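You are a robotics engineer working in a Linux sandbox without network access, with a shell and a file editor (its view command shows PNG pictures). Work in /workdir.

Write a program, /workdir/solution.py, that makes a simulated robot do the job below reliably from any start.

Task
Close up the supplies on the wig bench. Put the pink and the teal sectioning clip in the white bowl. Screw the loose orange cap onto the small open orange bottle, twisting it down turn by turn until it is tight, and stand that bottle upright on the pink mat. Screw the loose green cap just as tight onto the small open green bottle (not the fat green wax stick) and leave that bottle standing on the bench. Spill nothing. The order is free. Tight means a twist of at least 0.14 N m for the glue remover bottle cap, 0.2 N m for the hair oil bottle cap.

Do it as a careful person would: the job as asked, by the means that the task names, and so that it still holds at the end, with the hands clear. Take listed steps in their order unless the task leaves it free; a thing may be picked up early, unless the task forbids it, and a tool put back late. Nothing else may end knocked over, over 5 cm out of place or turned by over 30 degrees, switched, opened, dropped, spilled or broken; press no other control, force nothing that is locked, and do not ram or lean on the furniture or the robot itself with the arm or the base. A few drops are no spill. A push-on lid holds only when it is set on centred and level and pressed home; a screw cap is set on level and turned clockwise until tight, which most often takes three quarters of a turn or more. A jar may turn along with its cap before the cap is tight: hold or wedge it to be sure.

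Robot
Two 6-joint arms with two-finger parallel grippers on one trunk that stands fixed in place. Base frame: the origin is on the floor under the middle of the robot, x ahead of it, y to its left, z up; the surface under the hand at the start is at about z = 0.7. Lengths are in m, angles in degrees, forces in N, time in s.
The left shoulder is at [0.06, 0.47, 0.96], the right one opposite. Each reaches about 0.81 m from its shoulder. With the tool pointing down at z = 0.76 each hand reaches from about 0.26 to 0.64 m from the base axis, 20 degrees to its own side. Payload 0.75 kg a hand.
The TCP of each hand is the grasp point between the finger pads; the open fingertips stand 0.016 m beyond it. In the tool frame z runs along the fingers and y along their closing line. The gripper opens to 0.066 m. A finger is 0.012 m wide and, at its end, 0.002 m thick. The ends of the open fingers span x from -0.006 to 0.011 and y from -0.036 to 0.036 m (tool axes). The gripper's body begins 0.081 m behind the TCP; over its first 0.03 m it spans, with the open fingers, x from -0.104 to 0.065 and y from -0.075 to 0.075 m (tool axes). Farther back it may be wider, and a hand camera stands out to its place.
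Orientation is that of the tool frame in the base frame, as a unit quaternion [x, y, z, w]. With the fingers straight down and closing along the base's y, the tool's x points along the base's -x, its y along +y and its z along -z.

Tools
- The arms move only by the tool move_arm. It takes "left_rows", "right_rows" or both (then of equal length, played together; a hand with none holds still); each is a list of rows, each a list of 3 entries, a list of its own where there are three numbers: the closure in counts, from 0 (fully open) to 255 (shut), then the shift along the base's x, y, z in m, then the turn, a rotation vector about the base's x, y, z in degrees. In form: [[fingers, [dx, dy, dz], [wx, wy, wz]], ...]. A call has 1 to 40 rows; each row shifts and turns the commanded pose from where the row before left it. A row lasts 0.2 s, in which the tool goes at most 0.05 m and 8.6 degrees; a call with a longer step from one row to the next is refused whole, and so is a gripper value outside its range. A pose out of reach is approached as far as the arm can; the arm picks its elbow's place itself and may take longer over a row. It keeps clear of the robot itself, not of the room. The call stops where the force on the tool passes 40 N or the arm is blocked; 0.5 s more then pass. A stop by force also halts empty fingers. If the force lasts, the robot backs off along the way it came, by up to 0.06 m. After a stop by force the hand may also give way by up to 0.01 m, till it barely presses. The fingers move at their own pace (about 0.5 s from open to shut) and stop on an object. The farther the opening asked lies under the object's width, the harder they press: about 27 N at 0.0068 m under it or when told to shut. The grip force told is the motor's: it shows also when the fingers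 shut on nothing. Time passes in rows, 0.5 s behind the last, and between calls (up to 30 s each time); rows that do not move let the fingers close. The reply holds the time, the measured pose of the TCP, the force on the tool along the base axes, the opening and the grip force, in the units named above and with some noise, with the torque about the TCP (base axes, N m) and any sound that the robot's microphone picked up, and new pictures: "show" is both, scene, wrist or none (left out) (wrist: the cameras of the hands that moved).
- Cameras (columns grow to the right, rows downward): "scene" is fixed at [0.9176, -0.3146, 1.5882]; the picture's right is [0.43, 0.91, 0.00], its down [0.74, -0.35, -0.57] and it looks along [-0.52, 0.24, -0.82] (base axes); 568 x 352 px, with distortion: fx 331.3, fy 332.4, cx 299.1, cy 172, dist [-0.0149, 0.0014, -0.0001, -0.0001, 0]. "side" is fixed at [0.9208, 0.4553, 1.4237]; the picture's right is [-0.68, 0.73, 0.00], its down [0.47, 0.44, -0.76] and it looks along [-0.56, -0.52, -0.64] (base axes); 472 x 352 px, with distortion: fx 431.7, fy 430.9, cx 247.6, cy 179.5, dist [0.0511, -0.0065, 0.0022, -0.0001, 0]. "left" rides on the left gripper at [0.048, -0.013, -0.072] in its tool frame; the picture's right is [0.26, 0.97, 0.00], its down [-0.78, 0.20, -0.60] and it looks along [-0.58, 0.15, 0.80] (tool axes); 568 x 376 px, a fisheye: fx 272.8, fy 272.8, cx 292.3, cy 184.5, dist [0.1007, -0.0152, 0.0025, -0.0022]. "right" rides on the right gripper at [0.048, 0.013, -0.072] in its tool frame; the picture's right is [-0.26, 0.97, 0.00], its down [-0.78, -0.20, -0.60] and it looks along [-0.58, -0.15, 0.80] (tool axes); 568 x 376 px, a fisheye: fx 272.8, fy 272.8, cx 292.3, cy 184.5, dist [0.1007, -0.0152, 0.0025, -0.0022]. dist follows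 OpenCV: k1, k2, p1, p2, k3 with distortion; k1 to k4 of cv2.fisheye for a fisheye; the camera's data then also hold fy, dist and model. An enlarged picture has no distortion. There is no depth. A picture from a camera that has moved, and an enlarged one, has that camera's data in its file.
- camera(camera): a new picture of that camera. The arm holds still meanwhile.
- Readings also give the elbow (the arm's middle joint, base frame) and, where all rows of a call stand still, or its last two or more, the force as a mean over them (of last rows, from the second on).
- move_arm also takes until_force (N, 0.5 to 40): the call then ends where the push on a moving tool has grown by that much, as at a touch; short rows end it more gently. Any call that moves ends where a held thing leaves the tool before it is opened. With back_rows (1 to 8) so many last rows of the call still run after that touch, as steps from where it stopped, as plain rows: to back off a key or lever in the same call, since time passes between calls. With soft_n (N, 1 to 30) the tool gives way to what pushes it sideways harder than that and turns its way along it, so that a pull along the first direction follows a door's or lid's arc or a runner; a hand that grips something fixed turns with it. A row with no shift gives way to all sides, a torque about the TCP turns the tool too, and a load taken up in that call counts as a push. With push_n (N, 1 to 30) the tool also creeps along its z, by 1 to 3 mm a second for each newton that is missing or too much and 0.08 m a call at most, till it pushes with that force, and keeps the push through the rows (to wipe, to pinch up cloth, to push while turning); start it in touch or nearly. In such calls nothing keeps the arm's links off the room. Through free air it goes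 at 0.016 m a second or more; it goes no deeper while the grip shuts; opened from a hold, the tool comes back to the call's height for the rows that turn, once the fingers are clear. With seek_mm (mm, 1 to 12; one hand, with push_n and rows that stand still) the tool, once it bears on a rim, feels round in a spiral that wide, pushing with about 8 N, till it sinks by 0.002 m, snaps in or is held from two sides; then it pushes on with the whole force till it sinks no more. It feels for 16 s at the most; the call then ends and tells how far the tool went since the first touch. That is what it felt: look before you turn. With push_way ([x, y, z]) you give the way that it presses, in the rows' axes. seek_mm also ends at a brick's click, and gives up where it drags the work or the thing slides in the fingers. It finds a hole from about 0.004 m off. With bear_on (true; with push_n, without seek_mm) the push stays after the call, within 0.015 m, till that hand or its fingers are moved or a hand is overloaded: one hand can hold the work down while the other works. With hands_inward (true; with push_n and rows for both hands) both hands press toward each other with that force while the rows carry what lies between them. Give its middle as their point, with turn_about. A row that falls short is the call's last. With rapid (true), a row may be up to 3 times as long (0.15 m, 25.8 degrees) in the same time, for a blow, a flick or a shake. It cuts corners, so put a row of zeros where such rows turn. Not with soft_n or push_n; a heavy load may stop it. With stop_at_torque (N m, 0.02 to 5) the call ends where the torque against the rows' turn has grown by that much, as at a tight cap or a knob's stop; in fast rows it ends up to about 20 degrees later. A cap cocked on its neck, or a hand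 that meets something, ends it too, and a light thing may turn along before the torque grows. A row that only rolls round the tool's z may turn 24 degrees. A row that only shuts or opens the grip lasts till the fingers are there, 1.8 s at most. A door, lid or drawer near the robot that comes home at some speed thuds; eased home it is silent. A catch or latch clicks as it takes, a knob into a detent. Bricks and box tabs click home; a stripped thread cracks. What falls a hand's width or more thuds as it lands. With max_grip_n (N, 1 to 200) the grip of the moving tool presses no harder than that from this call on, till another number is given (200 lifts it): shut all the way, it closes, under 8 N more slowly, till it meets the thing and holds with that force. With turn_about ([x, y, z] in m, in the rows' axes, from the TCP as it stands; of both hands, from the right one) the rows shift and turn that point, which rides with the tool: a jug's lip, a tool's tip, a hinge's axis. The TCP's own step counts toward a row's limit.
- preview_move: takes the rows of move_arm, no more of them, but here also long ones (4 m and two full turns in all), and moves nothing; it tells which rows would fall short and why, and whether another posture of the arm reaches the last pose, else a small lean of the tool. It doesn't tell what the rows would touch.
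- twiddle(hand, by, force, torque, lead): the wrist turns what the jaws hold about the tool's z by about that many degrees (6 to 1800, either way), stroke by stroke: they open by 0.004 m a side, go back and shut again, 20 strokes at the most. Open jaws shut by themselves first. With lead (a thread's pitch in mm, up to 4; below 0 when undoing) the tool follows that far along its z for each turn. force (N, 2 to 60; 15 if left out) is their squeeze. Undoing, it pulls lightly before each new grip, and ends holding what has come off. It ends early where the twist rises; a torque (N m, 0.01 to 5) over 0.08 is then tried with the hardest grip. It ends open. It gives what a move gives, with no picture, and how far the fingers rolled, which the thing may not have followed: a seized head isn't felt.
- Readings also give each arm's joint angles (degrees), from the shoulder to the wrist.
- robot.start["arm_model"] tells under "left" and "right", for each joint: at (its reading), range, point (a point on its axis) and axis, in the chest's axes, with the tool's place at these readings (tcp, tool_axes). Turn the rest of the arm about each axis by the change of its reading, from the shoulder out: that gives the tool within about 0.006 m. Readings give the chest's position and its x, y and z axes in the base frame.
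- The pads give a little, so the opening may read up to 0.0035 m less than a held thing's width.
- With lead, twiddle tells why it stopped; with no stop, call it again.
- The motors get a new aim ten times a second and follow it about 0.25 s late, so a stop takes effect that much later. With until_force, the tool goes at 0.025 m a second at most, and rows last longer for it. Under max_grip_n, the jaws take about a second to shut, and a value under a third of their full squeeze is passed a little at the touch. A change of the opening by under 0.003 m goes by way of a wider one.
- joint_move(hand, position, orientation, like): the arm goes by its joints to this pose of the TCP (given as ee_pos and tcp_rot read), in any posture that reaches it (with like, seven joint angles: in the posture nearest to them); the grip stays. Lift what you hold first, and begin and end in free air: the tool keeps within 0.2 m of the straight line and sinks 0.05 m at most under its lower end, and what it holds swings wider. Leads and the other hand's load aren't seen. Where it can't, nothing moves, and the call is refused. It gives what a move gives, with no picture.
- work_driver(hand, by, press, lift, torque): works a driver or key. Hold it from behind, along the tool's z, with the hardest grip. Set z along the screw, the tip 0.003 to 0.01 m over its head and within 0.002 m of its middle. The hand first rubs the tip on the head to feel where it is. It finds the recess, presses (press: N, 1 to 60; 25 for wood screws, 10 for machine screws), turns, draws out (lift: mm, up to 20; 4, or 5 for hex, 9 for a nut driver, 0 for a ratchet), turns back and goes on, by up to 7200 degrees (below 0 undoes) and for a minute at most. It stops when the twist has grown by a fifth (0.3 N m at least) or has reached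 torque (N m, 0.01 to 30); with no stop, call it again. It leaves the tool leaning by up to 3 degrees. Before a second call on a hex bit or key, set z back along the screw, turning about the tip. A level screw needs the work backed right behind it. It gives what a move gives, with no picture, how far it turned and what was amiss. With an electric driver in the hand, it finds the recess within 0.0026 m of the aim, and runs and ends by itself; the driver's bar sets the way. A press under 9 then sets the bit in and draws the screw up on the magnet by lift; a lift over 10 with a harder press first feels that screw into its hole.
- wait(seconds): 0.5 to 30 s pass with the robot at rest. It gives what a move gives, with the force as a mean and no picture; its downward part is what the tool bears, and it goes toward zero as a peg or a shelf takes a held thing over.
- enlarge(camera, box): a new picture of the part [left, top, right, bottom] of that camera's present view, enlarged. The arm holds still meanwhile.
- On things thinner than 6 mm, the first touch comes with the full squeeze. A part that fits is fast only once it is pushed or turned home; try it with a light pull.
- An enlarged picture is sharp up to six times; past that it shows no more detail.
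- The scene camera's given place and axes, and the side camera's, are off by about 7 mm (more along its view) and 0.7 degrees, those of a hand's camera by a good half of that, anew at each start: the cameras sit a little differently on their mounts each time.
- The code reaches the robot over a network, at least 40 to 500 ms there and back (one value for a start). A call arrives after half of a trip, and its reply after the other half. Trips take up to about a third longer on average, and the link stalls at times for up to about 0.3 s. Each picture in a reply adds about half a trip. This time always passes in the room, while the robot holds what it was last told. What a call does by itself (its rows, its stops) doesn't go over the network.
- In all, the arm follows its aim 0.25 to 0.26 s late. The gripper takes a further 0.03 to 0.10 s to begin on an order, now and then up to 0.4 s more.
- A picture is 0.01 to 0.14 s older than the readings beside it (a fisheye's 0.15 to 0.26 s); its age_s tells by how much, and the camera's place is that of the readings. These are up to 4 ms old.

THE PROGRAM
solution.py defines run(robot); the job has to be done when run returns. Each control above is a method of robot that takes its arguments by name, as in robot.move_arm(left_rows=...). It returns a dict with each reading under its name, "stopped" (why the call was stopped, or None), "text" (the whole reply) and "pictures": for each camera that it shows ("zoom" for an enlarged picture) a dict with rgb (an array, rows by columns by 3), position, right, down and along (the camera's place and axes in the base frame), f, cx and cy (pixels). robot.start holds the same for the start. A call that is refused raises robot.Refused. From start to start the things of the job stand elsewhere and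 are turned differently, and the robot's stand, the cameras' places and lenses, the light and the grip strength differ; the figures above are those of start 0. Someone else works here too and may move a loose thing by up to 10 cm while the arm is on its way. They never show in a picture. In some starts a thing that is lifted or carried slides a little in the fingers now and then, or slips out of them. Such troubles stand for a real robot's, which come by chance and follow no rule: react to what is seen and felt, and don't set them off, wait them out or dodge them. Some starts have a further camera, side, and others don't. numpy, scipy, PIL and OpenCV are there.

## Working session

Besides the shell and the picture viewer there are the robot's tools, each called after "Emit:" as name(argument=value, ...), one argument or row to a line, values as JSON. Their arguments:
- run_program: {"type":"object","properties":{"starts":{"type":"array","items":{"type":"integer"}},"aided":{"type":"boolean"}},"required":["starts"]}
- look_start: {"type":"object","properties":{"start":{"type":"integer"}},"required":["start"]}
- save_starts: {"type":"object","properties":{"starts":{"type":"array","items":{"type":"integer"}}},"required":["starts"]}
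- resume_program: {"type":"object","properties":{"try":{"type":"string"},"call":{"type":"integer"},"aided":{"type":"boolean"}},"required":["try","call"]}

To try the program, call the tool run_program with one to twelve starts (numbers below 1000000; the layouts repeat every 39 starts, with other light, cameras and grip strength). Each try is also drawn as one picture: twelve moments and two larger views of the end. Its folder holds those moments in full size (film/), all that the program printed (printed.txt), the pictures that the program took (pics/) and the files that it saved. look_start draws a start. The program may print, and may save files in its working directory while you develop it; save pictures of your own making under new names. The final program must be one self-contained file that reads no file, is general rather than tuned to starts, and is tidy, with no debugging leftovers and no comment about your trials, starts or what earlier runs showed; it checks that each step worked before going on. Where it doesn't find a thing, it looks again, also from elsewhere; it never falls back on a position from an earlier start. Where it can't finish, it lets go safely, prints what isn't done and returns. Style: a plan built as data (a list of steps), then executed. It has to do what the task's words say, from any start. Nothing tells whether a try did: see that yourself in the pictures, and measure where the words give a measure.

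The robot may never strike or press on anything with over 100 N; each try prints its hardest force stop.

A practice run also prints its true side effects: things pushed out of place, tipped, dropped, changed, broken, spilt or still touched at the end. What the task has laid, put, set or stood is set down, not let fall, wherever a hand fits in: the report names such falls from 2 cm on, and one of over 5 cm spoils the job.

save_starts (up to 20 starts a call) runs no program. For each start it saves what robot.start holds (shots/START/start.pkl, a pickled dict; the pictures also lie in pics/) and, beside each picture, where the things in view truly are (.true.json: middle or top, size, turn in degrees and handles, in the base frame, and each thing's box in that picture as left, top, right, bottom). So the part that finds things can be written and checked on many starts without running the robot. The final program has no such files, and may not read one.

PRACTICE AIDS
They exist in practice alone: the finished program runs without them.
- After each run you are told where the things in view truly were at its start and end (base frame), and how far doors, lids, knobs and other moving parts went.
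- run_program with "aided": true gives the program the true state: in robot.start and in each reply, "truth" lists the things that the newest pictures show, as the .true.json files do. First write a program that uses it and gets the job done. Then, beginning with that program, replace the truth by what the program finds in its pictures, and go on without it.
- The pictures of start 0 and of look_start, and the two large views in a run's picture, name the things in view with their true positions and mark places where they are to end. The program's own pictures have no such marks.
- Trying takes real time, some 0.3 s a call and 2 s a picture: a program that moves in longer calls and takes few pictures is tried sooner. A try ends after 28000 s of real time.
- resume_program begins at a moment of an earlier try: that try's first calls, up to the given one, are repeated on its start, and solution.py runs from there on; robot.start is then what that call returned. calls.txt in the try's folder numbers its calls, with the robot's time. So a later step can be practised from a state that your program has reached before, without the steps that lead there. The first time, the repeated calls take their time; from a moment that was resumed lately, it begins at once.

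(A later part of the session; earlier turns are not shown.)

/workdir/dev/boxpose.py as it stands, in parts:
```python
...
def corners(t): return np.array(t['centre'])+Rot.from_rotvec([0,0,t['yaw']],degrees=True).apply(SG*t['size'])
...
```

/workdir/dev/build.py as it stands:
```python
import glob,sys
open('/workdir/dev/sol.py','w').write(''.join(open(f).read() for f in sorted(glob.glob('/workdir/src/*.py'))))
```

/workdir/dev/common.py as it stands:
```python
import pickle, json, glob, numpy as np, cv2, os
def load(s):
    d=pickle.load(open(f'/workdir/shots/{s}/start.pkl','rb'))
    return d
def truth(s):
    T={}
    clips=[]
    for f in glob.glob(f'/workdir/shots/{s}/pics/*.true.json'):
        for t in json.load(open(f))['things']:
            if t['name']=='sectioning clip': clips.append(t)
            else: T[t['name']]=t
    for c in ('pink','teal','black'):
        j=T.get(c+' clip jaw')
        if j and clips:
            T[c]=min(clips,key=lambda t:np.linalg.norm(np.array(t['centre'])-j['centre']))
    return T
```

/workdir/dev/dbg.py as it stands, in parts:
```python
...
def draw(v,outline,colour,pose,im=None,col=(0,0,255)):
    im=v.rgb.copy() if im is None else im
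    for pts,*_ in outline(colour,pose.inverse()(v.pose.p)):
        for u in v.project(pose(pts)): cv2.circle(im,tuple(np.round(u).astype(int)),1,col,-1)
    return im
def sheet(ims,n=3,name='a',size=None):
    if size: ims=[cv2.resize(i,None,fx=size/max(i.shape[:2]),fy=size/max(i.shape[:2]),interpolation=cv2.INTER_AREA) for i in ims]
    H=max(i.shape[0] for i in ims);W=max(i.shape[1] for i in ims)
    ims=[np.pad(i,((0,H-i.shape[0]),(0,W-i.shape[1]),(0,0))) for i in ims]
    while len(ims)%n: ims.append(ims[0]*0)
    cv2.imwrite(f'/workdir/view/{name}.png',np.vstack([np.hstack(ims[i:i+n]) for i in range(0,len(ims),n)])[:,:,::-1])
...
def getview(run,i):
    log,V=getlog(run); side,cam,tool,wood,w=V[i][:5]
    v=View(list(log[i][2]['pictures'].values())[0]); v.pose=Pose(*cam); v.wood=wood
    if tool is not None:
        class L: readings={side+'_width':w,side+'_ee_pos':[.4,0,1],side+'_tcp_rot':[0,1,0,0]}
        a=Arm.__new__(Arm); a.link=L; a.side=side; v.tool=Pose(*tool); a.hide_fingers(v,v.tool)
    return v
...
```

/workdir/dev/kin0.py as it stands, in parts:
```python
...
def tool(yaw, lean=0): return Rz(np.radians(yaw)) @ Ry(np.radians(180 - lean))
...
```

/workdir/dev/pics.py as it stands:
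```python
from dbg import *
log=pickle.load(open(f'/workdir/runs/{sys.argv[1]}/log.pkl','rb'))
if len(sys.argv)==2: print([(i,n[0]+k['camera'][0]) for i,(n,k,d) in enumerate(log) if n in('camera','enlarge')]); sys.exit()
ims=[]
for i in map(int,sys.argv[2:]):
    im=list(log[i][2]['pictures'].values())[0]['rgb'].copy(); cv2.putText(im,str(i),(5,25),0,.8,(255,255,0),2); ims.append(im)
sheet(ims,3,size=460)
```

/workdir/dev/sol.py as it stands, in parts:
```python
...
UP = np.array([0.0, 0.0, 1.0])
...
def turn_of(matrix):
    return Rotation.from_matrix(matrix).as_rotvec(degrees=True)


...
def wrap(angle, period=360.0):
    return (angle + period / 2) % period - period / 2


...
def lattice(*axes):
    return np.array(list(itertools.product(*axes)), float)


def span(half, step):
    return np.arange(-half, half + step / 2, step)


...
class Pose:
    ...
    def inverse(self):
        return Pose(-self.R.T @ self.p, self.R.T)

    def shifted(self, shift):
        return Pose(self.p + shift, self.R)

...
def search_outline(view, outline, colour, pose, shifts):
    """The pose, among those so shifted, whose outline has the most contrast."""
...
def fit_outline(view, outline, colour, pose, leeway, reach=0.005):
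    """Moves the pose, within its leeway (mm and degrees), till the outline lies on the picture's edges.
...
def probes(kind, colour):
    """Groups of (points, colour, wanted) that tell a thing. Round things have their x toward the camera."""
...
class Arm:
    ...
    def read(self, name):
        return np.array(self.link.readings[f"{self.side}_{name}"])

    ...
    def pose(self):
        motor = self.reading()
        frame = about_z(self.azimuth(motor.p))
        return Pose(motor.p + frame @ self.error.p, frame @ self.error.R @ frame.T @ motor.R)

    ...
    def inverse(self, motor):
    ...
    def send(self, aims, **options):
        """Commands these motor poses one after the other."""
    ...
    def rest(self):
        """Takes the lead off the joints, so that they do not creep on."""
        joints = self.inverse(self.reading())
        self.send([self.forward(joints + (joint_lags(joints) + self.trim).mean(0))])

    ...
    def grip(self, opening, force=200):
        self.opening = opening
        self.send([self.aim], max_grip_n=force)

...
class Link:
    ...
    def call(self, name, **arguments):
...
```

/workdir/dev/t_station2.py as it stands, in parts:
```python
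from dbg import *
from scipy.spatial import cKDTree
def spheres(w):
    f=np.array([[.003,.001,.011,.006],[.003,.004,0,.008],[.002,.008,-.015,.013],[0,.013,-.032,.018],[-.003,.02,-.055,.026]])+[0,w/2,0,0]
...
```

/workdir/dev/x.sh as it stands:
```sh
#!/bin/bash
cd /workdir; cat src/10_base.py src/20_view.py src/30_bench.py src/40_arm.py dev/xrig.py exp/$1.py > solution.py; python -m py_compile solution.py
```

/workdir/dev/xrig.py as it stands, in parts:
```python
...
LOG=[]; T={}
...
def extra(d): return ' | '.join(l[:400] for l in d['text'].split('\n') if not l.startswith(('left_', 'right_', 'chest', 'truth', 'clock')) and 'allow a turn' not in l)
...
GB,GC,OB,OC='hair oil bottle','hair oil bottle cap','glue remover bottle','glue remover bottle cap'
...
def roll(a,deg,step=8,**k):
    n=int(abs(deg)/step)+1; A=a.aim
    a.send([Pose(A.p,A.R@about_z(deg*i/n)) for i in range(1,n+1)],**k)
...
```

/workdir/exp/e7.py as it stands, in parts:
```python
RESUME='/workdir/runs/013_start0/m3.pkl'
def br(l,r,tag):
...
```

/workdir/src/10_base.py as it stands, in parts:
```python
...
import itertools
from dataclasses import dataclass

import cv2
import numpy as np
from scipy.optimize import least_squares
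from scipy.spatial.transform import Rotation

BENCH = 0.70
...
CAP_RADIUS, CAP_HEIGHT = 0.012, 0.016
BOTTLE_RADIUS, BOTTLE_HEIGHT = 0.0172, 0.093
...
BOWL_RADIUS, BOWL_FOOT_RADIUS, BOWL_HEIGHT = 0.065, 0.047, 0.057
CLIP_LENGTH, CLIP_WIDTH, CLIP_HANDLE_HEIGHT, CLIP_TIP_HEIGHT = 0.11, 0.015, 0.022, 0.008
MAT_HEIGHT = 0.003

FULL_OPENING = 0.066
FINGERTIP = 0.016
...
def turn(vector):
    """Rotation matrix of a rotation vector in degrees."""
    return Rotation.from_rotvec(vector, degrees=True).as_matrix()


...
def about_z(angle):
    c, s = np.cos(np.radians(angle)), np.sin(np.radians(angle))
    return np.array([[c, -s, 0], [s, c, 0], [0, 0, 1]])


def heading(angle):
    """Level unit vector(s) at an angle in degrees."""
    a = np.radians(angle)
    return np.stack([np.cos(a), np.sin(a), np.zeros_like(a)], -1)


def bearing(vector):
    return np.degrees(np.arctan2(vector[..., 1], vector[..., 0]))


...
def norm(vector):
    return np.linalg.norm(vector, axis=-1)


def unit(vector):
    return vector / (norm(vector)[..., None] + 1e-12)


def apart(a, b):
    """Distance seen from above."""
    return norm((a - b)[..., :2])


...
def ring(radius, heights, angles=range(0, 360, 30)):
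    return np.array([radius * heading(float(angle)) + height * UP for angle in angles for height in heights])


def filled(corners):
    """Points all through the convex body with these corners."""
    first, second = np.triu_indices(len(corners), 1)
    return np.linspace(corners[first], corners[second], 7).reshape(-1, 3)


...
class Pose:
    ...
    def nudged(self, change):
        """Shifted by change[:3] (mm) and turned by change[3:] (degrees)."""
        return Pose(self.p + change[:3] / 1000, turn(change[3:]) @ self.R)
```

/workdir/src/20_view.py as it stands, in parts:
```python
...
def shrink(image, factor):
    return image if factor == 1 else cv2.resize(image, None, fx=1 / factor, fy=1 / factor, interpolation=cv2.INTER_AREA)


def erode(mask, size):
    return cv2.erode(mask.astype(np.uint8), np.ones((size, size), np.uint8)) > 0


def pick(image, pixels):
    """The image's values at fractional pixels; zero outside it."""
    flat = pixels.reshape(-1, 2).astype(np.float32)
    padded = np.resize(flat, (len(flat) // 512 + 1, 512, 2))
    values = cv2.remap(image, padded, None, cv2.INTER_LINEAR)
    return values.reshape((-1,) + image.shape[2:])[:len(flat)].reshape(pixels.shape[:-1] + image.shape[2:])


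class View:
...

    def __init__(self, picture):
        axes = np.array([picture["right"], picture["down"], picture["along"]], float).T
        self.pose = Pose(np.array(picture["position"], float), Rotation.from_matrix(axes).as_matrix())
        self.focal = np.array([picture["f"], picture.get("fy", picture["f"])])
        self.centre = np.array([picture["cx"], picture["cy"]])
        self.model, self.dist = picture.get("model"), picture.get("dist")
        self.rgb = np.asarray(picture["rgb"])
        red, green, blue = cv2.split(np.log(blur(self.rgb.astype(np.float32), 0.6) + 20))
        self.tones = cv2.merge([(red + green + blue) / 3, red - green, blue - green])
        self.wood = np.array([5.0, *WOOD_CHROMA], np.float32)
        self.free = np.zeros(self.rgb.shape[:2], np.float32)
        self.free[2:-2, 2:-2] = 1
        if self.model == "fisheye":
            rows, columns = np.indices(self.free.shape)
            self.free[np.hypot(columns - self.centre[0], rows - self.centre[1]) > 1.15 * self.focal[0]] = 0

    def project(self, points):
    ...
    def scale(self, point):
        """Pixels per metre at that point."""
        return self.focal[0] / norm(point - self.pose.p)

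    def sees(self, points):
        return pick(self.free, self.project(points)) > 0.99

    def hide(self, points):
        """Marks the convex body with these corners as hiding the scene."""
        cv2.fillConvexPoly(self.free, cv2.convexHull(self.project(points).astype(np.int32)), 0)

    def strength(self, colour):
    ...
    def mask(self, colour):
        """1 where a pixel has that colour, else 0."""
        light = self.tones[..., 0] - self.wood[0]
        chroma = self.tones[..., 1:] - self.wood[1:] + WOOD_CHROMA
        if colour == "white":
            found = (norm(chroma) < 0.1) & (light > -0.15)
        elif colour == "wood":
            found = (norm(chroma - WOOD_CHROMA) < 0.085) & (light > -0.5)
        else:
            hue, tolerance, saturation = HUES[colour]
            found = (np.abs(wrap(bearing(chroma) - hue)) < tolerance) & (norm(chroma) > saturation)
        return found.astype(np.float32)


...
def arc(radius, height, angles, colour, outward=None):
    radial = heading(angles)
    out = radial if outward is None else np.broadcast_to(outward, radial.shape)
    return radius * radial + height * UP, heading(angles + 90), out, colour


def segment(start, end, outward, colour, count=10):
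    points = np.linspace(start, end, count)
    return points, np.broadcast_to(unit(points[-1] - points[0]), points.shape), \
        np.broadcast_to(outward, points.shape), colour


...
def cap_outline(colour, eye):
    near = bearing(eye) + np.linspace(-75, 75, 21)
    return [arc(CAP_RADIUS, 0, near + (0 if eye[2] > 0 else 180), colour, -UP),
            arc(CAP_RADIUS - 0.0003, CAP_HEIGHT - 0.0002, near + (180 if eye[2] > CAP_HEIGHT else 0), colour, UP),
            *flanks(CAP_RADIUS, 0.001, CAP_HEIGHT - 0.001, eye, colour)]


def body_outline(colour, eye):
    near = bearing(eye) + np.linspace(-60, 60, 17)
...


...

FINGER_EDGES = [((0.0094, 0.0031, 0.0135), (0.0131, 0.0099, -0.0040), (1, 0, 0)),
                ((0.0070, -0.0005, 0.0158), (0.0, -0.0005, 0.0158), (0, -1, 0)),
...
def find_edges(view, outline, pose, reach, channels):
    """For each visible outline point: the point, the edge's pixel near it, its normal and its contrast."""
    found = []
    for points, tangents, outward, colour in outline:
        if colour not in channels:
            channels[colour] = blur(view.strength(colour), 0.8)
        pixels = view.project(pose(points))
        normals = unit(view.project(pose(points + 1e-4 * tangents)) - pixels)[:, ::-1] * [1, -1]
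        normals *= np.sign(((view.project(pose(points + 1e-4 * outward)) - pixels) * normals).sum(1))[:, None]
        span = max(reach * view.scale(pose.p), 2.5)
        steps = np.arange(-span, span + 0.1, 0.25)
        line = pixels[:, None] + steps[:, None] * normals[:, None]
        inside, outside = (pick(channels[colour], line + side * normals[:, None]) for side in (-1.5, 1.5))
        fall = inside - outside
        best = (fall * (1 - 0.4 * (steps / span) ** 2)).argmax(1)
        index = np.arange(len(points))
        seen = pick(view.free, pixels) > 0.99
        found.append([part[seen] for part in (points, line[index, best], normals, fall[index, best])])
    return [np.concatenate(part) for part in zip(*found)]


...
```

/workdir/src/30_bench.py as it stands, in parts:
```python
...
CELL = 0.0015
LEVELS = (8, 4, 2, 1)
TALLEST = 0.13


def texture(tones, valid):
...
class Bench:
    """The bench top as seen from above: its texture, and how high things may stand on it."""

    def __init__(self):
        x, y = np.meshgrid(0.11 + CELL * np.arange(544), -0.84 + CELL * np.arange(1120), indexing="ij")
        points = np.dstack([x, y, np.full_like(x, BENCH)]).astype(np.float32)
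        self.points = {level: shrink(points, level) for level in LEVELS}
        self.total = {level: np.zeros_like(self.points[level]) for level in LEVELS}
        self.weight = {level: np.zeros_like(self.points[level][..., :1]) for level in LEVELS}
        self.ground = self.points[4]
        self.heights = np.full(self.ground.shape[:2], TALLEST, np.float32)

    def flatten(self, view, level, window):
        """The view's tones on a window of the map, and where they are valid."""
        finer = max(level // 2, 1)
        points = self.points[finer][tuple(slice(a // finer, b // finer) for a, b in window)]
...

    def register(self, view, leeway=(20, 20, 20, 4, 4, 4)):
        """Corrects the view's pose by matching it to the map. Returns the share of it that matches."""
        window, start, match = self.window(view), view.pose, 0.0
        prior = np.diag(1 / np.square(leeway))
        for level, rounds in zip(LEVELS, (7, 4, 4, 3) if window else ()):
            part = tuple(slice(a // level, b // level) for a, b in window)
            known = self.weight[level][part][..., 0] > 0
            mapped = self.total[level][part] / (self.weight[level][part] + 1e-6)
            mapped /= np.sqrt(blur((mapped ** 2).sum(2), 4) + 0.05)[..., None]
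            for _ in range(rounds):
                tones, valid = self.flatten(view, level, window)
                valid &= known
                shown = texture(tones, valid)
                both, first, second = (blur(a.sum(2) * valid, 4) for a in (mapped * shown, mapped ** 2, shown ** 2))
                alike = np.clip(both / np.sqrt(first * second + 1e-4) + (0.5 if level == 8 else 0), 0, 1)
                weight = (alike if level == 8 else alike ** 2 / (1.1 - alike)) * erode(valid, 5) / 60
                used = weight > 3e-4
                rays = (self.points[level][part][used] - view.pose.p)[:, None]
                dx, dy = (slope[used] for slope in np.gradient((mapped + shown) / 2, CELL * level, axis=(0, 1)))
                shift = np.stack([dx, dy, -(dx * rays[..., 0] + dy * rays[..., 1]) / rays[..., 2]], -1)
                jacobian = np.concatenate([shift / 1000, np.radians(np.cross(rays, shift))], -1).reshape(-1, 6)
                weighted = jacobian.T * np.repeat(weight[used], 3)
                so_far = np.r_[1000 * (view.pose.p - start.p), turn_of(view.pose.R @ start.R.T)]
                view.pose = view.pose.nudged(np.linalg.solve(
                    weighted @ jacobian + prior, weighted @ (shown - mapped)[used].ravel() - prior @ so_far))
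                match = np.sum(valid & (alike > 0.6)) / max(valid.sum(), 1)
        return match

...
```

View /workdir/view/b.png

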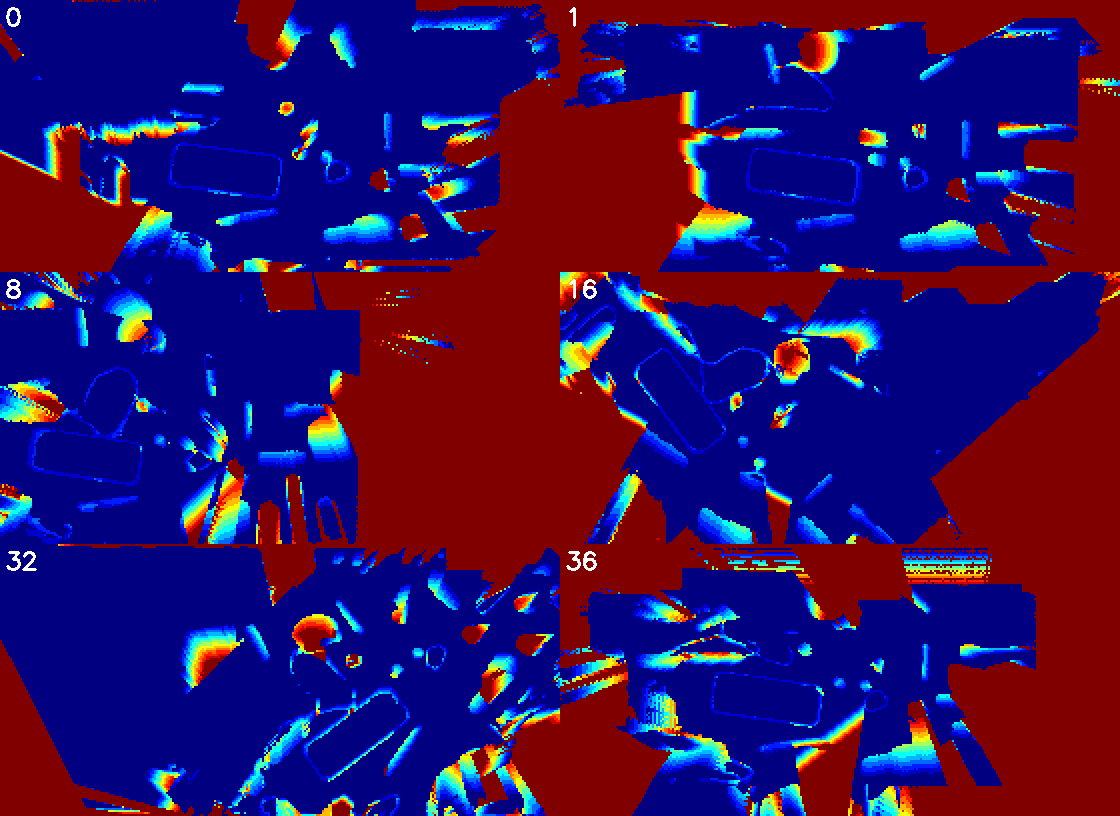

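View /workdir/view/a.png

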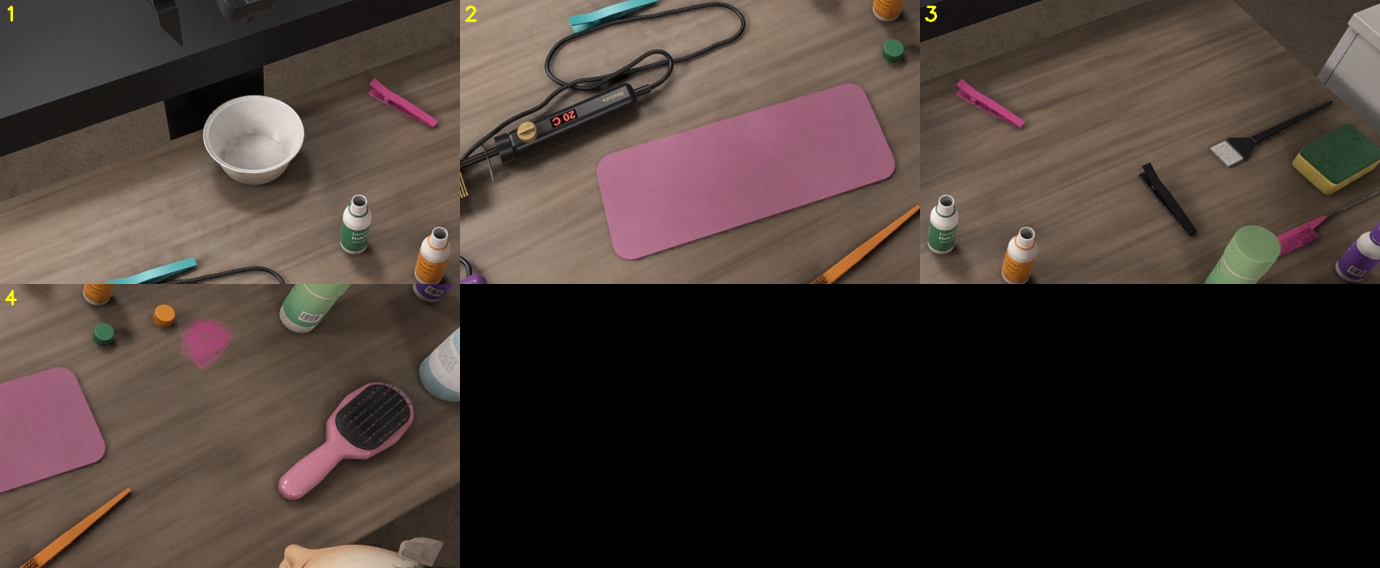

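```bash
cd /workdir && cat > exp/e8.py <<'EOF'
RESUME='/workdir/runs/014_start0/m5.pkl'
def body(g,l,r):
    def br(tag): print(tag,'Mz',l.read('moment')[2],r.read('moment')[2],'w',l.read('width'),'rel',wrap(T[OC]['yaw']-T[OB]['yaw']),'q6',l.read('joint angles')[6],extra(LOG[-1][2]))
    l.grip(.036); roll(l,-100); br('back')
    for i in range(3): roll(l,7); br('free')
    roll(l,-21); l.grip(0); br('regrip'); l.send([l.aim.shifted(-UP*.008)]); roll(l,30)
    for i in range(14):
        roll(l,4); br('roll')
    for i in range(3): g.link.call('wait',seconds=1); br('wait')
    l.rest(); br('rest'); l.grip(.036); br('open'); roll(l,-50); l.grip(0)
    for i in range(4):
        roll(l,2); br('again')
EOF
dev/x.sh e8; cat > dev/t_cap.py <<'EOF'
from dbg import *
np.set_printoptions(precision=4)
run='014_start0'; ims=[]
st=pickle.load(open('/workdir/runs/013_start0/m3.pkl','rb')); H=Pose(*st['S']['held'][1:]); print(H.p)
for i in (5,11):
    v=getview(run,i); P=v.tool@H
    for lw in ([3,3,3,0,0,0],[3,3,3,4,4,0]):
        Q,s=fit_outline(v,cap_outline,'orange',P,np.array(lw),.003); print(i,v.tool.inverse()(Q.p),turn_of(Q.R@P.R.T),s)
    for lw in ([3,3,0,0,0,0],[3,3,3,0,0,0]):
        B,s=fit_outline(v,bottle_outline,'orange',Pose(np.array([.439,.071,.7]),np.eye(3)),np.array(lw),.003); print('  b',B.p,s,'cap-b',P.p-B.p)
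for i,h in ((7,.1185),(12,.096),(18,.083),(34,.082),(44,.081)):
    v=getview(run,i); B=Pose(np.array([.44,.07,.7]),np.eye(3)); r=span(.006,.002)
    B=search_outline(v,bottle_outline,'orange',B,lattice(r,r,r))
    if i==7:
        for k in range(2): B,s=fit_outline(v,bottle_outline,'orange',B,np.array([4,4,4,1,1,0]),.003)
        L=v.tool.inverse()@B
    B=v.tool@L
    P=B@Pose(h*UP,np.eye(3))
    Q,s2=fit_outline(v,cap_outline,'orange',P,np.array([3,3,3,0,0,0] if i<13 else [0,0,3,0,0,0]),.003); print(i,B.inverse()(Q.p),s,s2)
    ims.append(draw(v,cap_outline,'orange',Q,draw(v,bottle_outline,'orange',B),(0,255,0)))
sheet(ims,3,size=460)
EOF
OMP_NUM_THREADS=1 python dev/t_cap.py; python - <<'EOF'
import sys; sys.path.insert(0,'/workdir/dev')
from common import *
for s in (1,4,7,8,14,16,24,32): d=load(s); print(s,d['left_ee_pos'],d['right_ee_pos'],np.round(d['pictures']['scene']['position'],2))
EOF
```

```text
[0.001  0.     0.0184]
5 [ 0.0031 -0.0003  0.0181] [-0.  0.  0.] 1.0
5 [ 0.003  -0.0002  0.0185] [-0.6736  0.8071 -0.    ] 1.0
  b [0.4404 0.0704 0.7   ] 0.54577804 cap-b [-0.001  -0.0019  0.1236]
  b [0.4406 0.0702 0.701 ] 0.5491837 cap-b [-0.0012 -0.0017  0.1226]
11 [0.0023 0.0006 0.0188] [-0.  0. -0.] 1.0
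11 [0.0023 0.0008 0.0189] [-0.8545  0.8066  0.    ] 1.0
  b [0.44   0.0713 0.7   ] 0.5282824 cap-b [-0.0004  0.0012  0.0983]
  b [0.4401 0.0711 0.7005] 0.535774 cap-b [-0.0005  0.0014  0.0978]
7 [-0.0008 -0.0035  0.1189] 0.7844477 0.8044064
12 [-0.0015 -0.0004  0.0914] 0.7844477 0.5577575
18 [0.     0.     0.0833] 0.7844477 0.46487522
34 [-0.     -0.      0.0817] 0.7844477 0.31540582
44 [-0.     -0.      0.0807] 0.7844477 0.43655017
1 [0.3516, 0.2269, 1.0455] [0.278, -0.084, 1.0498] [ 0.34 -0.95  1.73]
4 [0.2875, -0.0345, 0.98] [0.3358, -0.3854, 1.0417] [ 0.76 -0.81  1.63]
7 [0.4101, 0.4361, 1.0676] [0.2877, 0.0279, 0.9761] [ 0.96 -0.33  1.43]
8 [0.2899, -0.0031, 1.0061] [0.3142, -0.4248, 1.02] [1.02 0.18 1.43]
14 [0.2871, -0.0347, 0.9415] [0.2572, -0.3863, 1.0081] [ 1.21 -0.55  1.44]
16 [0.3538, 0.0215, 1.0008] [0.3075, -0.3191, 0.9731] [ 0.86 -0.51  1.61]
24 [0.354, 0.0145, 0.9876] [0.3033, -0.3309, 1.0197] [ 0.63 -0.94  1.38]
32 [0.4003, 0.4375, 0.9913] [0.2891, 0.0032, 0.9422] [1.03 0.13 1.58]
```

Emit:
resume_program(
  try="014_start0",
  call=219,
  aided=true,
)

```text
start 0: the program ran to its end; ended at 302 s after 34 calls; force stops 0; side effects: glue remover is still touched; glue remover/cap is still touched; picture: runs/015_start0/film.png
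truly, at the start (base frame, m): sectioning clip middle [0.275, 0.185, 0.705], turned 26.0 degrees; tint bowl middle [0.267, -0.042, 0.729], turned -1.0 degrees; sectioning clip middle [0.384, -0.232, 0.705], turned 88.0 degrees; glue remover bottle middle [0.525, 0.075, 0.746], turned 12.0 degrees; heat mat top [0.63, -0.17, 0.703], turned 82.0 degrees; hair oil bottle middle [0.445, 0.014, 0.746], turned 90.0 degrees; pink clip jaw middle [0.275, 0.185, 0.712], turned to -0.0 degrees (shut 0.0, open 28.0); teal clip jaw middle [0.384, -0.233, 0.712], turned to -0.0 degrees (shut 0.0, open 28.0); black clip jaw middle [0.518, 0.31, 0.712], turned to -0.0 degrees (shut 0.0, open 28.0); sectioning clip middle [0.519, 0.31, 0.705], turned -1.0 degrees; wax stick cap middle [0.66, 0.28, 0.806], turned -78.0 degrees; hot comb cord middle [0.47, -0.325, 0.717]; glue remover bottle cap middle [0.59, 0.13, 0.708], turned -90.0 degrees; green hair wax stick middle [0.66, 0.28, 0.758], turned -78.0 degrees; hair oil bottle cap middle [0.58, 0.05, 0.708], turned -90.0 degrees; hot comb dial middle [0.501, -0.375, 0.732], turned to 0.0 degrees (shut 0.0, open 240.0)
truly, at the end (base frame, m): sectioning clip middle [0.275, 0.185, 0.705], turned 26.0 degrees; tint bowl middle [0.267, -0.042, 0.729], turned -1.0 degrees; sectioning clip middle [0.384, -0.232, 0.705], turned 88.0 degrees; glue remover bottle middle [0.453, 0.062, 0.75], turned -1.0 degrees; heat mat top [0.63, -0.17, 0.703], turned 82.0 degrees; hair oil bottle middle [0.541, -0.055, 0.746], turned 79.0 degrees; glue remover bottle cap middle [0.452, 0.062, 0.792], turned 142.0 degrees; hair oil bottle cap middle [0.58, 0.05, 0.708], turned -90.0 degrees; pink clip jaw middle [0.275, 0.185, 0.712], turned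 to -0.0 degrees (shut 0.0, open 28.0); black clip jaw middle [0.518, 0.31, 0.712], turned to -0.0 degrees (shut 0.0, open 28.0); sectioning clip middle [0.519, 0.31, 0.705], turned -1.0 degrees; silicone heat mat middle [0.63, -0.17, 0.701], turned 82.0 degrees; teal clip jaw middle [0.384, -0.233, 0.712], turned to -0.0 degrees (shut 0.0, open 28.0); green hair wax stick middle [0.66, 0.28, 0.758], turned -78.0 degrees; wax stick cap middle [0.66, 0.28, 0.806], turned -78.0 degrees; green wax stick twist base middle [0.66, 0.28, 0.706], turned to -0.0 degrees (shut 0.0, open 540.0)
truly, parts that move: pink clip jaw turns from 0 (shut) to 28 (open) degrees: -0 at the start, -0 to -0 on the way, -0 at the end; teal clip jaw turns from 0 (shut) to 28 (open) degrees: -0 at the start, -0 to -0 on the way, -0 at the end; black clip jaw turns from 0 (shut) to 28 (open) degrees: -0 at the start, -0 to -0 on the way, -0 at the end; hot comb dial turns from 0 (shut) to 240 (open) degrees: 0 at the start, 0 to 0 on the way, 0 at the end; green wax stick twist base turns from 0 (shut) to 540 (open) degrees: -0 at the start, -0 to -0 on the way, -0 at the end
back Mz -0.01 -0.09 w 0.0361 rel -145.0 q6 155.7 
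free Mz 0.02 -0.11 w 0.0361 rel -145.0 q6 149.2 
free Mz 0.04 -0.1 w 0.0361 rel -145.0 q6 142.4 
free Mz 0.04 -0.07 w 0.0361 rel -145.0 q6 135.4 
regrip Mz -0.08 -0.04 w 0.0218 rel -145.0 q6 155.7 
roll Mz 0.1 -0.01 w 0.0218 rel -178.0 q6 122.5 
roll Mz 0.08 0.03 w 0.0218 rel 178.0 q6 118.7 
roll Mz 0.14 -0.01 w 0.0218 rel 174.0 q6 114.8 
roll Mz 0.08 0.01 w 0.0218 rel 170.0 q6 110.8 
roll Mz 0.15 -0.06 w 0.0218 rel 166.0 q6 106.9 
roll Mz 0.17 -0.05 w 0.0218 rel 163.0 q6 103.0 
roll Mz 0.19 -0.15 w 0.0218 rel 159.0 q6 98.9 
roll Mz 0.25 -0.17 w 0.0218 rel 156.0 q6 95.2 
roll Mz 0.32 -0.16 w 0.0218 rel 152.0 q6 91.4 
roll Mz 0.28 -0.19 w 0.0217 rel 150.0 q6 87.3 
roll Mz 0.3 -0.26 w 0.0217 rel 146.0 q6 83.6 
roll Mz 0.36 -0.26 w 0.0216 rel 143.0 q6 79.6 
roll Mz 0.28 -0.21 w 0.0213 rel 143.0 q6 75.6 
roll Mz 0.37 -0.27 w 0.0211 rel 143.0 q6 71.6 
wait Mz 0.42 -0.29 w 0.021 rel 143.0 q6 71.5 
wait Mz 0.37 -0.26 w 0.021 rel 143.0 q6 71.5 
wait Mz 0.37 -0.28 w 0.021 rel 143.0 q6 71.4 
rest Mz 0.08 -0.18 w 0.021 rel 143.0 q6 71.8 
open Mz 0.06 -0.09 w 0.0361 rel 143.0 q6 71.7 
again Mz 0.34 -0.22 w 0.0204 rel 143.0 q6 121.0 
again Mz 0.52 -0.39 w 0.0204 rel 143.0 q6 119.3 
again Mz 0.54 -0.43 w 0.0204 rel 143.0 q6 117.8 
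again Mz 0.26 -0.3 w 0.0204 rel 143.0 q6 114.8
```

View /workdir/view/a.png

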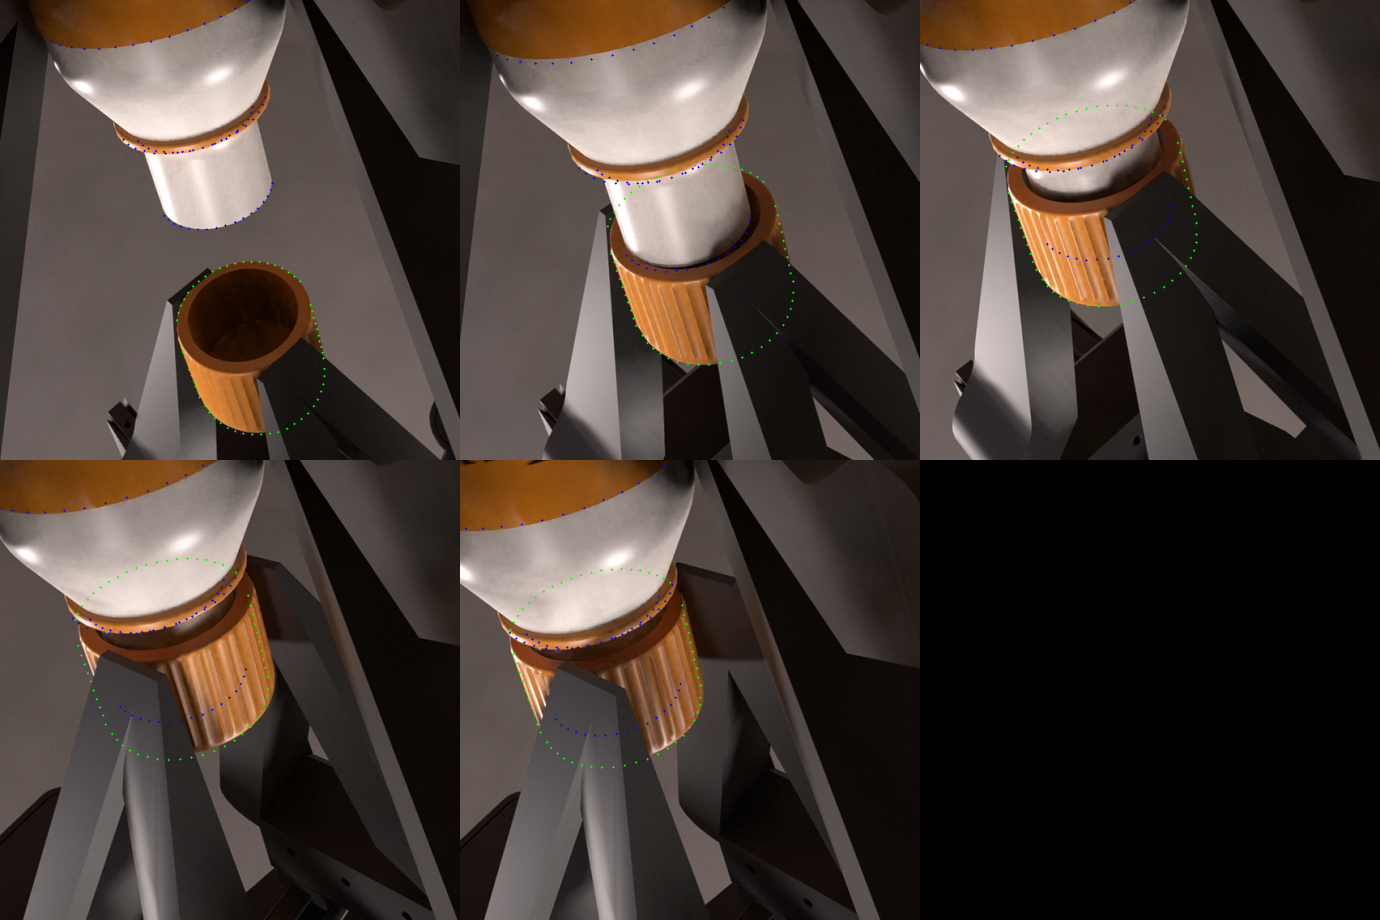

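```bash
cd /workdir && python - <<'EOF'
import re
s=open('src/10_base.py').read()
s=s.replace("from dataclasses import dataclass\n","from dataclasses import dataclass\nfrom typing import Callable\n")
s=s.replace("from scipy.spatial.transform import Rotation","from scipy.spatial import cKDTree\nfrom scipy.spatial.transform import Rotation")
s=s.replace("MAT_HEIGHT = 0.003\n","MAT_HEIGHT = 0.003\nSEATED, SCREWED = 0.0835, 0.081  # height of the cap's rim on the bottle\n")
s=s.replace('''        return Pose(self.p + change[:3] / 1000, turn(change[3:]) @ self.R)
''','''        return Pose(self.p + change[:3] / 1000, turn(change[3:]) @ self.R)

    def along(self, distance):
        """Shifted along its own z."""
        return self.shifted(distance * self.R[:, 2])

    def rolled(self, angle):
        """Turned about its own z."""
        return Pose(self.p, self.R @ about_z(angle))


def upright(point, yaw=0.0):
    return Pose(np.array(point, float), about_z(yaw))
''')
open('src/10_base.py','w').write(s)

s=open('src/20_view.py').read()
s=s.replace('''def pick(image, pixels):''','''def opened(mask, size):
    return cv2.morphologyEx(mask.astype(np.uint8), cv2.MORPH_OPEN, np.ones((size, size), np.uint8))


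def pick(image, pixels):''')
s=s.replace('''    def __init__(self, picture):
        axes''','''    def __init__(self, picture, camera=None):
        self.camera = camera
        axes''')
s=s.replace('''    def hide(self, points):
        """Marks the convex body with these corners as hiding the scene."""
        cv2.fillConvexPoly(self.free, cv2.convexHull(self.project(points).astype(np.int32)), 0)
''','''    def hide(self, points, margin=0.0):
        """Marks the convex body round these points as hiding the scene."""
        points = points[(points - self.pose.p) @ self.pose.R[:, 2] > 0.005]
        if len(points) > 2:
            hull = cv2.convexHull(np.round(self.project(points)).astype(np.int32))
            cv2.fillConvexPoly(self.free, hull, 0)
            cv2.polylines(self.free, [hull], True, 0, 1 + int(2 * margin * self.scale(points.mean(0))))

    def without(self, things, margin=0.003):
        view = copy.copy(self)
        view.free = self.free.copy()
        for thing in things:
            view.hide(thing.points(), margin)
        return view
''')
old=s[s.index("        elif colour == \"wood\":"):s.index("        else:\n            hue")]
s=s.replace(old,old+'''        elif colour == "plain":
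            found = self.mask("white") + self.mask("wood") > 0
''')
s=s.replace('''FINGER_EDGES =''','''def closed_outline(colour, eye):
    cap = cap_outline(colour, eye - SCREWED * UP)
    return body_outline(colour, eye) + [(points + SCREWED * UP, *rest) for points, *rest in cap[1:]]


def bowl_outline(colour, eye):
    return [arc(BOWL_RADIUS - 0.0005, BOWL_HEIGHT - 0.0005, np.arange(0.0, 360, 5), "light")]


CLIP_CORNERS = np.array([[end * CLIP_LENGTH / 2, side * CLIP_WIDTH / 2, height] for side in (-1, 1)
                         for end, top in ((-1, CLIP_HANDLE_HEIGHT), (1, CLIP_TIP_HEIGHT)) for height in (0, top)])


def clip_outline(colour, eye):
    rays = CLIP_CORNERS - eye
    rim = CLIP_CORNERS[cv2.convexHull((rays[:, :2] / rays[:, 2:]).astype(np.float32), returnPoints=False)[:, 0]]
    parts = []
    for start, end in zip(rim, np.roll(rim, 1, 0)):
        across = unit(np.cross(start - eye, end - eye))
        outward = across * np.sign(across @ (start - CLIP_CORNERS.mean(0)))
        inset = 0.1 * (end - start)
        parts.append(segment(start + inset, end - inset, outward, colour, 2 + int(norm(end - start) / 0.005)))
    return parts


FINGER_EDGES =''')
s=s.replace('''        span = max(reach * view.scale(pose.p), 2.5)
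        steps = np.arange(-span, span + 0.1, 0.25)
''','''        half = max(reach * view.scale(pose.p), 2.5)
        steps = span(half, 0.25)
''').replace("(steps / span) ** 2","(steps / half) ** 2")
open('src/20_view.py','w').write(s)

s=open('src/30_bench.py').read()
s=s.replace('''TALLEST = 0.13
''','''TALLEST = 0.13
TRUNK_FRONT = 0.175
''')
s=s.replace('''    """The bench top as seen from above: its texture, and how high things may stand on it."""''','''    """The bench top as seen from above: its texture, its extent, and what lies and stands on it."""''')
s=s.replace('''TALLEST, np.float32)

    def flatten''','''TALLEST, np.float32)
        self.top = np.zeros(self.heights.shape, np.uint8)
        self.votes = {name: np.zeros_like(self.heights) for name in ("all", "plain", "pink")}

    def flatten''')
s=s.replace('''    def register(self, view, leeway=(20, 20, 20, 4, 4, 4)):
        """Corrects the view's pose by matching it to the map. Returns the share of it that matches."""
        window, start, match = self.window(view), view.pose, 0.0
        prior = np.diag(1 / np.square(leeway))
''','''    def register(self, view):
        """Corrects the view's pose by matching it to the map. Returns the share and the points that match."""
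        window, start, share, matched = self.window(view), view.pose, 0.0, None
        prior = np.diag(1 / np.square([20, 20, 20, 4, 4, 4]))
''')
old=s[s.index("                match = np.sum(valid"):]
s=s.replace(old,'''            share = np.sum(valid & (alike > 0.6)) / max(valid.sum(), 3000)
            matched = self.points[level][part][erode(valid & (alike > 0.5), 21)]
        return share, matched

    def extend(self, points):
        """Notes that these points lie on the bench top, which is convex."""
        cells = np.r_[np.argwhere(self.top)[:, ::-1], self.cells(points)].astype(np.int32)
        if len(cells):
            cv2.fillConvexPoly(self.top, cv2.convexHull(cells), 1)

    def learn(self, view, things):
        """Notes what else than these things the view shows. What it looks through, to wood or mat, is free."""
        view = view.without(things)
        clear = erode((view.mask("wood") + opened(view.mask("pink"), 15)) * view.free, 3).astype(np.float32)
        for height in np.arange(0, TALLEST, 0.01):
            unsure = self.heights > height
            through = pick(clear, view.project(self.ground[unsure] + (height + 0.003) * UP)) > 0.99
            self.heights[unsure] = np.where(through, height, self.heights[unsure])
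        for thing in things:
            self.heights[apart(self.ground, thing.pose.p) < thing.shape.radius + 0.025] = 0
        pixels = view.project(self.points[2] + 0.003 * UP)
        seen = shrink(pick(view.free, pixels), 2) > 0.99
        seen &= apart(self.ground, view.pose.p) < 1.7 * (view.pose.p[2] - BENCH)
        weight = seen / np.maximum(norm(self.ground - view.pose.p), 0.2) ** 2
        for name, votes in self.votes.items():
            votes += weight * (1 if name == "all" else shrink(pick(view.mask(name), pixels), 2)) - 0.2 * seen * votes

    def cells(self, points):
        """Where points lie on `ground`, as pixels."""
        return (points - self.ground[0, 0])[..., 1::-1] / (4 * CELL)

    def covered(self):
        return self.votes["plain"] < 0.6 * self.votes["all"]

    def tall_points(self):
        tall = np.where(self.ground[..., 0] < TRUNK_FRONT, TALLEST, self.heights * opened(self.heights > 0.025, 2))
        return np.concatenate([self.ground[tall > height] + height * UP for height in np.arange(0.005, TALLEST, 0.02)])

    def low_points(self):
        return self.ground[self.covered()] + 0.003 * UP

    def depth(self, region):
        """How far each cell lies inside the region."""
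        return 4 * CELL * cv2.distanceTransform(np.pad(region, 1).astype(np.uint8), cv2.DIST_L2, 5)[1:-1, 1:-1]

    def bare(self):
        """For each cell, the radius of the bare bench round it."""
        return np.minimum(self.depth(~self.covered()), self.depth(self.top) - 0.01)

    def mat(self):
        """For each cell, how far it lies inside the mat, the largest pink patch."""
        depth = self.depth(self.votes["pink"] > 0.5 * self.votes["all"])
        count, labels = cv2.connectedComponents((depth > 0.026).astype(np.uint8))
        return depth * (labels == max(range(1, count), key=lambda label: np.sum(labels == label), default=-1))


''')
open('src/30_bench.py','w').write(s)
EOF
cat > src/35_things.py <<'EOF'
# ---------------------------------------------------------------- the things

@dataclass(eq=False)
class Shape:
    """A kind of thing. Its frame has the origin in the middle of the underside; a clip's x runs to its tip.

    probes are groups of (points, colour or None for its own, wanted) that tell it in a picture; for
    round things their x points to the camera. balls (x, y, z, radius) stand for it when it is carried.
    """
    name: str
    outline: Callable
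    corners: np.ndarray
    probes: list
    balls: np.ndarray = None
    width: float = 0.0
    opening: float = FULL_OPENING

    def __post_init__(self):
        self.points = np.unique(np.round(filled(self.corners), 3), axis=0)
        self.radius, self.height = norm(self.corners[:, :2]).max(), self.corners[:, 2].max()


CAP = Shape(
    "cap", cap_outline, ring(CAP_RADIUS, (0, CAP_HEIGHT)),
    [(np.r_[ring(0.007, [CAP_HEIGHT], range(0, 360, 60)), ring(0.009, [0.007], (-40, 0, 40))], None, True),
     (ring(0.019, [0], (-40, 0, 40)), None, False),
     (ring(0.019, [CAP_HEIGHT + 0.003], (140, 180, 220)), None, False),
     *[(ring(0.019, [0.008], (side * 65, side * 90, side * 115)), None, False) for side in (-1, 1)],
     (np.r_[ring(0.026, [0], range(-90, 91, 30)), ring(0.026, [CAP_HEIGHT], range(90, 271, 30))], "plain", True)],
    balls=np.array([[0, 0, 0.008, 0.014]]), width=2 * CAP_RADIUS, opening=0.044)
BOTTLE = Shape(
    "bottle", bottle_outline, np.r_[ring(BOTTLE_RADIUS, (0, 0.068)), ring(CAP_RADIUS, [SCREWED + CAP_HEIGHT])],
    [(ring(BOTTLE_RADIUS - 0.002, (0.018, 0.028, 0.038, 0.047), (-40, 0, 40)), None, True),
     (ring(BOTTLE_RADIUS - 0.002, [0.066], (-50, -17, 17, 50)), "white", True),
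     (np.r_[ring(0.025, (0.015, 0.04), (-90, 90)), ring(0.023, [0], (-45, 0, 45))], None, False),
     (ring(0.012, (0.106, 0.116), (120, 180, 240)), None, False)],
    balls=lattice([0], [0], (0.014, 0.036, 0.058, 0.08), [0.019]), width=2 * BOTTLE_RADIUS, opening=0.06)
CLOSED_BOTTLE = replace(BOTTLE, outline=closed_outline)
BOWL = Shape(
    "bowl", bowl_outline, np.r_[ring(BOWL_FOOT_RADIUS, [0]), ring(BOWL_RADIUS + 0.002, [BOWL_HEIGHT])],
    [(np.r_[ring(0.056, [BOWL_HEIGHT], range(0, 360, 20)), ring(0.03, [0.04], range(0, 360, 60))], None, True),
     (ring(0.075, [BOWL_HEIGHT], range(80, 281, 20)), None, False),
     (ring(0.085, [0], range(-60, 61, 20)), "wood", True)])
CLIP = Shape(
    "clip", clip_outline, CLIP_CORNERS,
    [*[(lattice(np.linspace(0, end * 0.048, 7), [0], [0.009]), None, True) for end in (-1, 1)],
     *[(lattice(span(0.048, 0.016), [side * 0.024], [0.008]), None, False) for side in (-1, 1)],
     *[(lattice((end * 0.075, end * 0.087), [0], [0.008]), None, False) for end in (-1, 1)],
     (lattice(span(0.048, 0.024), (-0.028, 0.028), [0.008]), "plain", True)],
    balls=lattice(span(0.045, 0.015), [0], [0.009], [0.013]), width=CLIP_WIDTH, opening=0.036)


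@dataclass(eq=False)
class Thing:
    """pose is None while it is not found; base is the thing that it has been put in or on."""
    colour: str
    shape: Shape
    pose: Pose = None
    base: "Thing" = None

    def __str__(self):
        return f"the {self.colour} {self.shape.name}"

    def points(self):
        return self.pose(self.shape.points)

    def candidates(self, views, spots):
        """The likeliest places for it among the spots, as (score, pose), the best first."""
        colours = {colour or self.colour for _, colour, _ in self.shape.probes}
        masks = [{colour: view.mask(colour) for colour in colours} for view in views]
        middle = spots + self.shape.probes[0][0][0, 2] * UP
        hints = sum(pick(mask[self.colour] * view.free, view.project(middle)) for view, mask in zip(views, masks))
        spots = spots[hints > 0.3 * np.maximum(sum(view.sees(middle) for view in views), 1)]
        yaws = np.arange(0.0, 180, 5) if self.shape is CLIP else np.zeros(1)
        spots, yaws = np.repeat(spots, len(yaws), 0), np.tile(yaws, len(spots))
        scores = np.ones(len(spots))
        for local, colour, wanted in self.shape.probes:
            hits, seen = 0.0, 0.0
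            for view, mask in zip(views, masks):
                angles = (yaws if self.shape is CLIP else bearing(view.pose.p - spots))[:, None]
                pixels = view.project(spots[:, None] + local[:, :1] * heading(angles)
                                      + local[:, 1:2] * heading(angles + 90) + local[:, 2:] * UP)
                free, coloured = pick(view.free, pixels), pick(mask[colour or self.colour], pixels)
                hits, seen = hits + free * (coloured if wanted else 1 - coloured), seen + free
            scores *= ((hits + (0.025 if wanted else 0.04)) / (seen + 0.05)).mean(1) ** (0.6 if colour else 1)
            spots, yaws, scores = (part[scores > 0.15] for part in (spots, yaws, scores))
        found = []
        while len(scores) and len(found) < 3:
            best = scores.argmax()
            found.append((scores[best], upright(spots[best], yaws[best])))
            others = (apart(spots, spots[best]) > 0.06) & (scores > 0.5 * found[0][0])
            spots, yaws, scores = (part[others] for part in (spots, yaws, scores))
        return found

    def fit(self, view, pose, radius=0.016):
        """Its pose in the view, at the height of the given one and near it, and the share of its outline found."""
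        shifts = lattice(span(radius, 0.002), span(radius, 0.002), [0])
        leeway = np.array([5, 5, 0, 0, 0, 6 if self.shape is CLIP else 0])
        fits = []
        for yaw in (0, 180) if self.shape is CLIP else (0,):
            start = search_outline(view, self.shape.outline, self.colour, pose.rolled(yaw), shifts)
            fits.append(fit_outline(view, self.shape.outline, self.colour, start, leeway, 0.004))
        return max(fits, key=lambda fit: fit[1])


EOF
sed -i 's/^from dataclasses import dataclass$/from dataclasses import dataclass, replace/' src/10_base.py; python dev/pics.py 011_start0 | cut -c1-300; cat dev/mkviews.py
```

```text
[(1, 'es'), (2, 'es'), (3, 'es'), (4, 'es'), (107, 'cl'), (108, 'el'), (111, 'cl'), (112, 'el'), (116, 'cl'), (117, 'el'), (120, 'cl'), (121, 'el'), (122, 'es')]
from dbg import *
import os
os.makedirs('/workdir/cache',exist_ok=True)
class L: pass
for s in map(int,sys.argv[1:]):
    d=load(s);B=Bench(); l=L(); l.readings=d; A={h:Arm(l,h) for h in('left','right')}
    mid=(np.array(d['left_ee_pos'])+d['right_ee_pos'])/2+[.15,0,0]; out={}
    for c in ('scene','side','left','right'):
        v=View(d['pictures'][c])
        if c in A: A[c].hide_fingers(v,A[c].pose())
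        else: [a.hide_links(v) for a in A.values()]
        v.wood=B.wood_tone(v,mid)
        m=B.register(v,*([(12,12,12,1,1,1)] if c=='side' else [])) if c!='scene' else 1
        B.add(v); out[c]=(v.pose.p,v.pose.R,v.wood,v.free>0,m)
    pickle.dump(out,open(f'/workdir/cache/v{s}.pkl','wb'))
    print(s,mid[:2],np.array([o[4] for o in out.values()][1:]),end='; ',flush=True)
```

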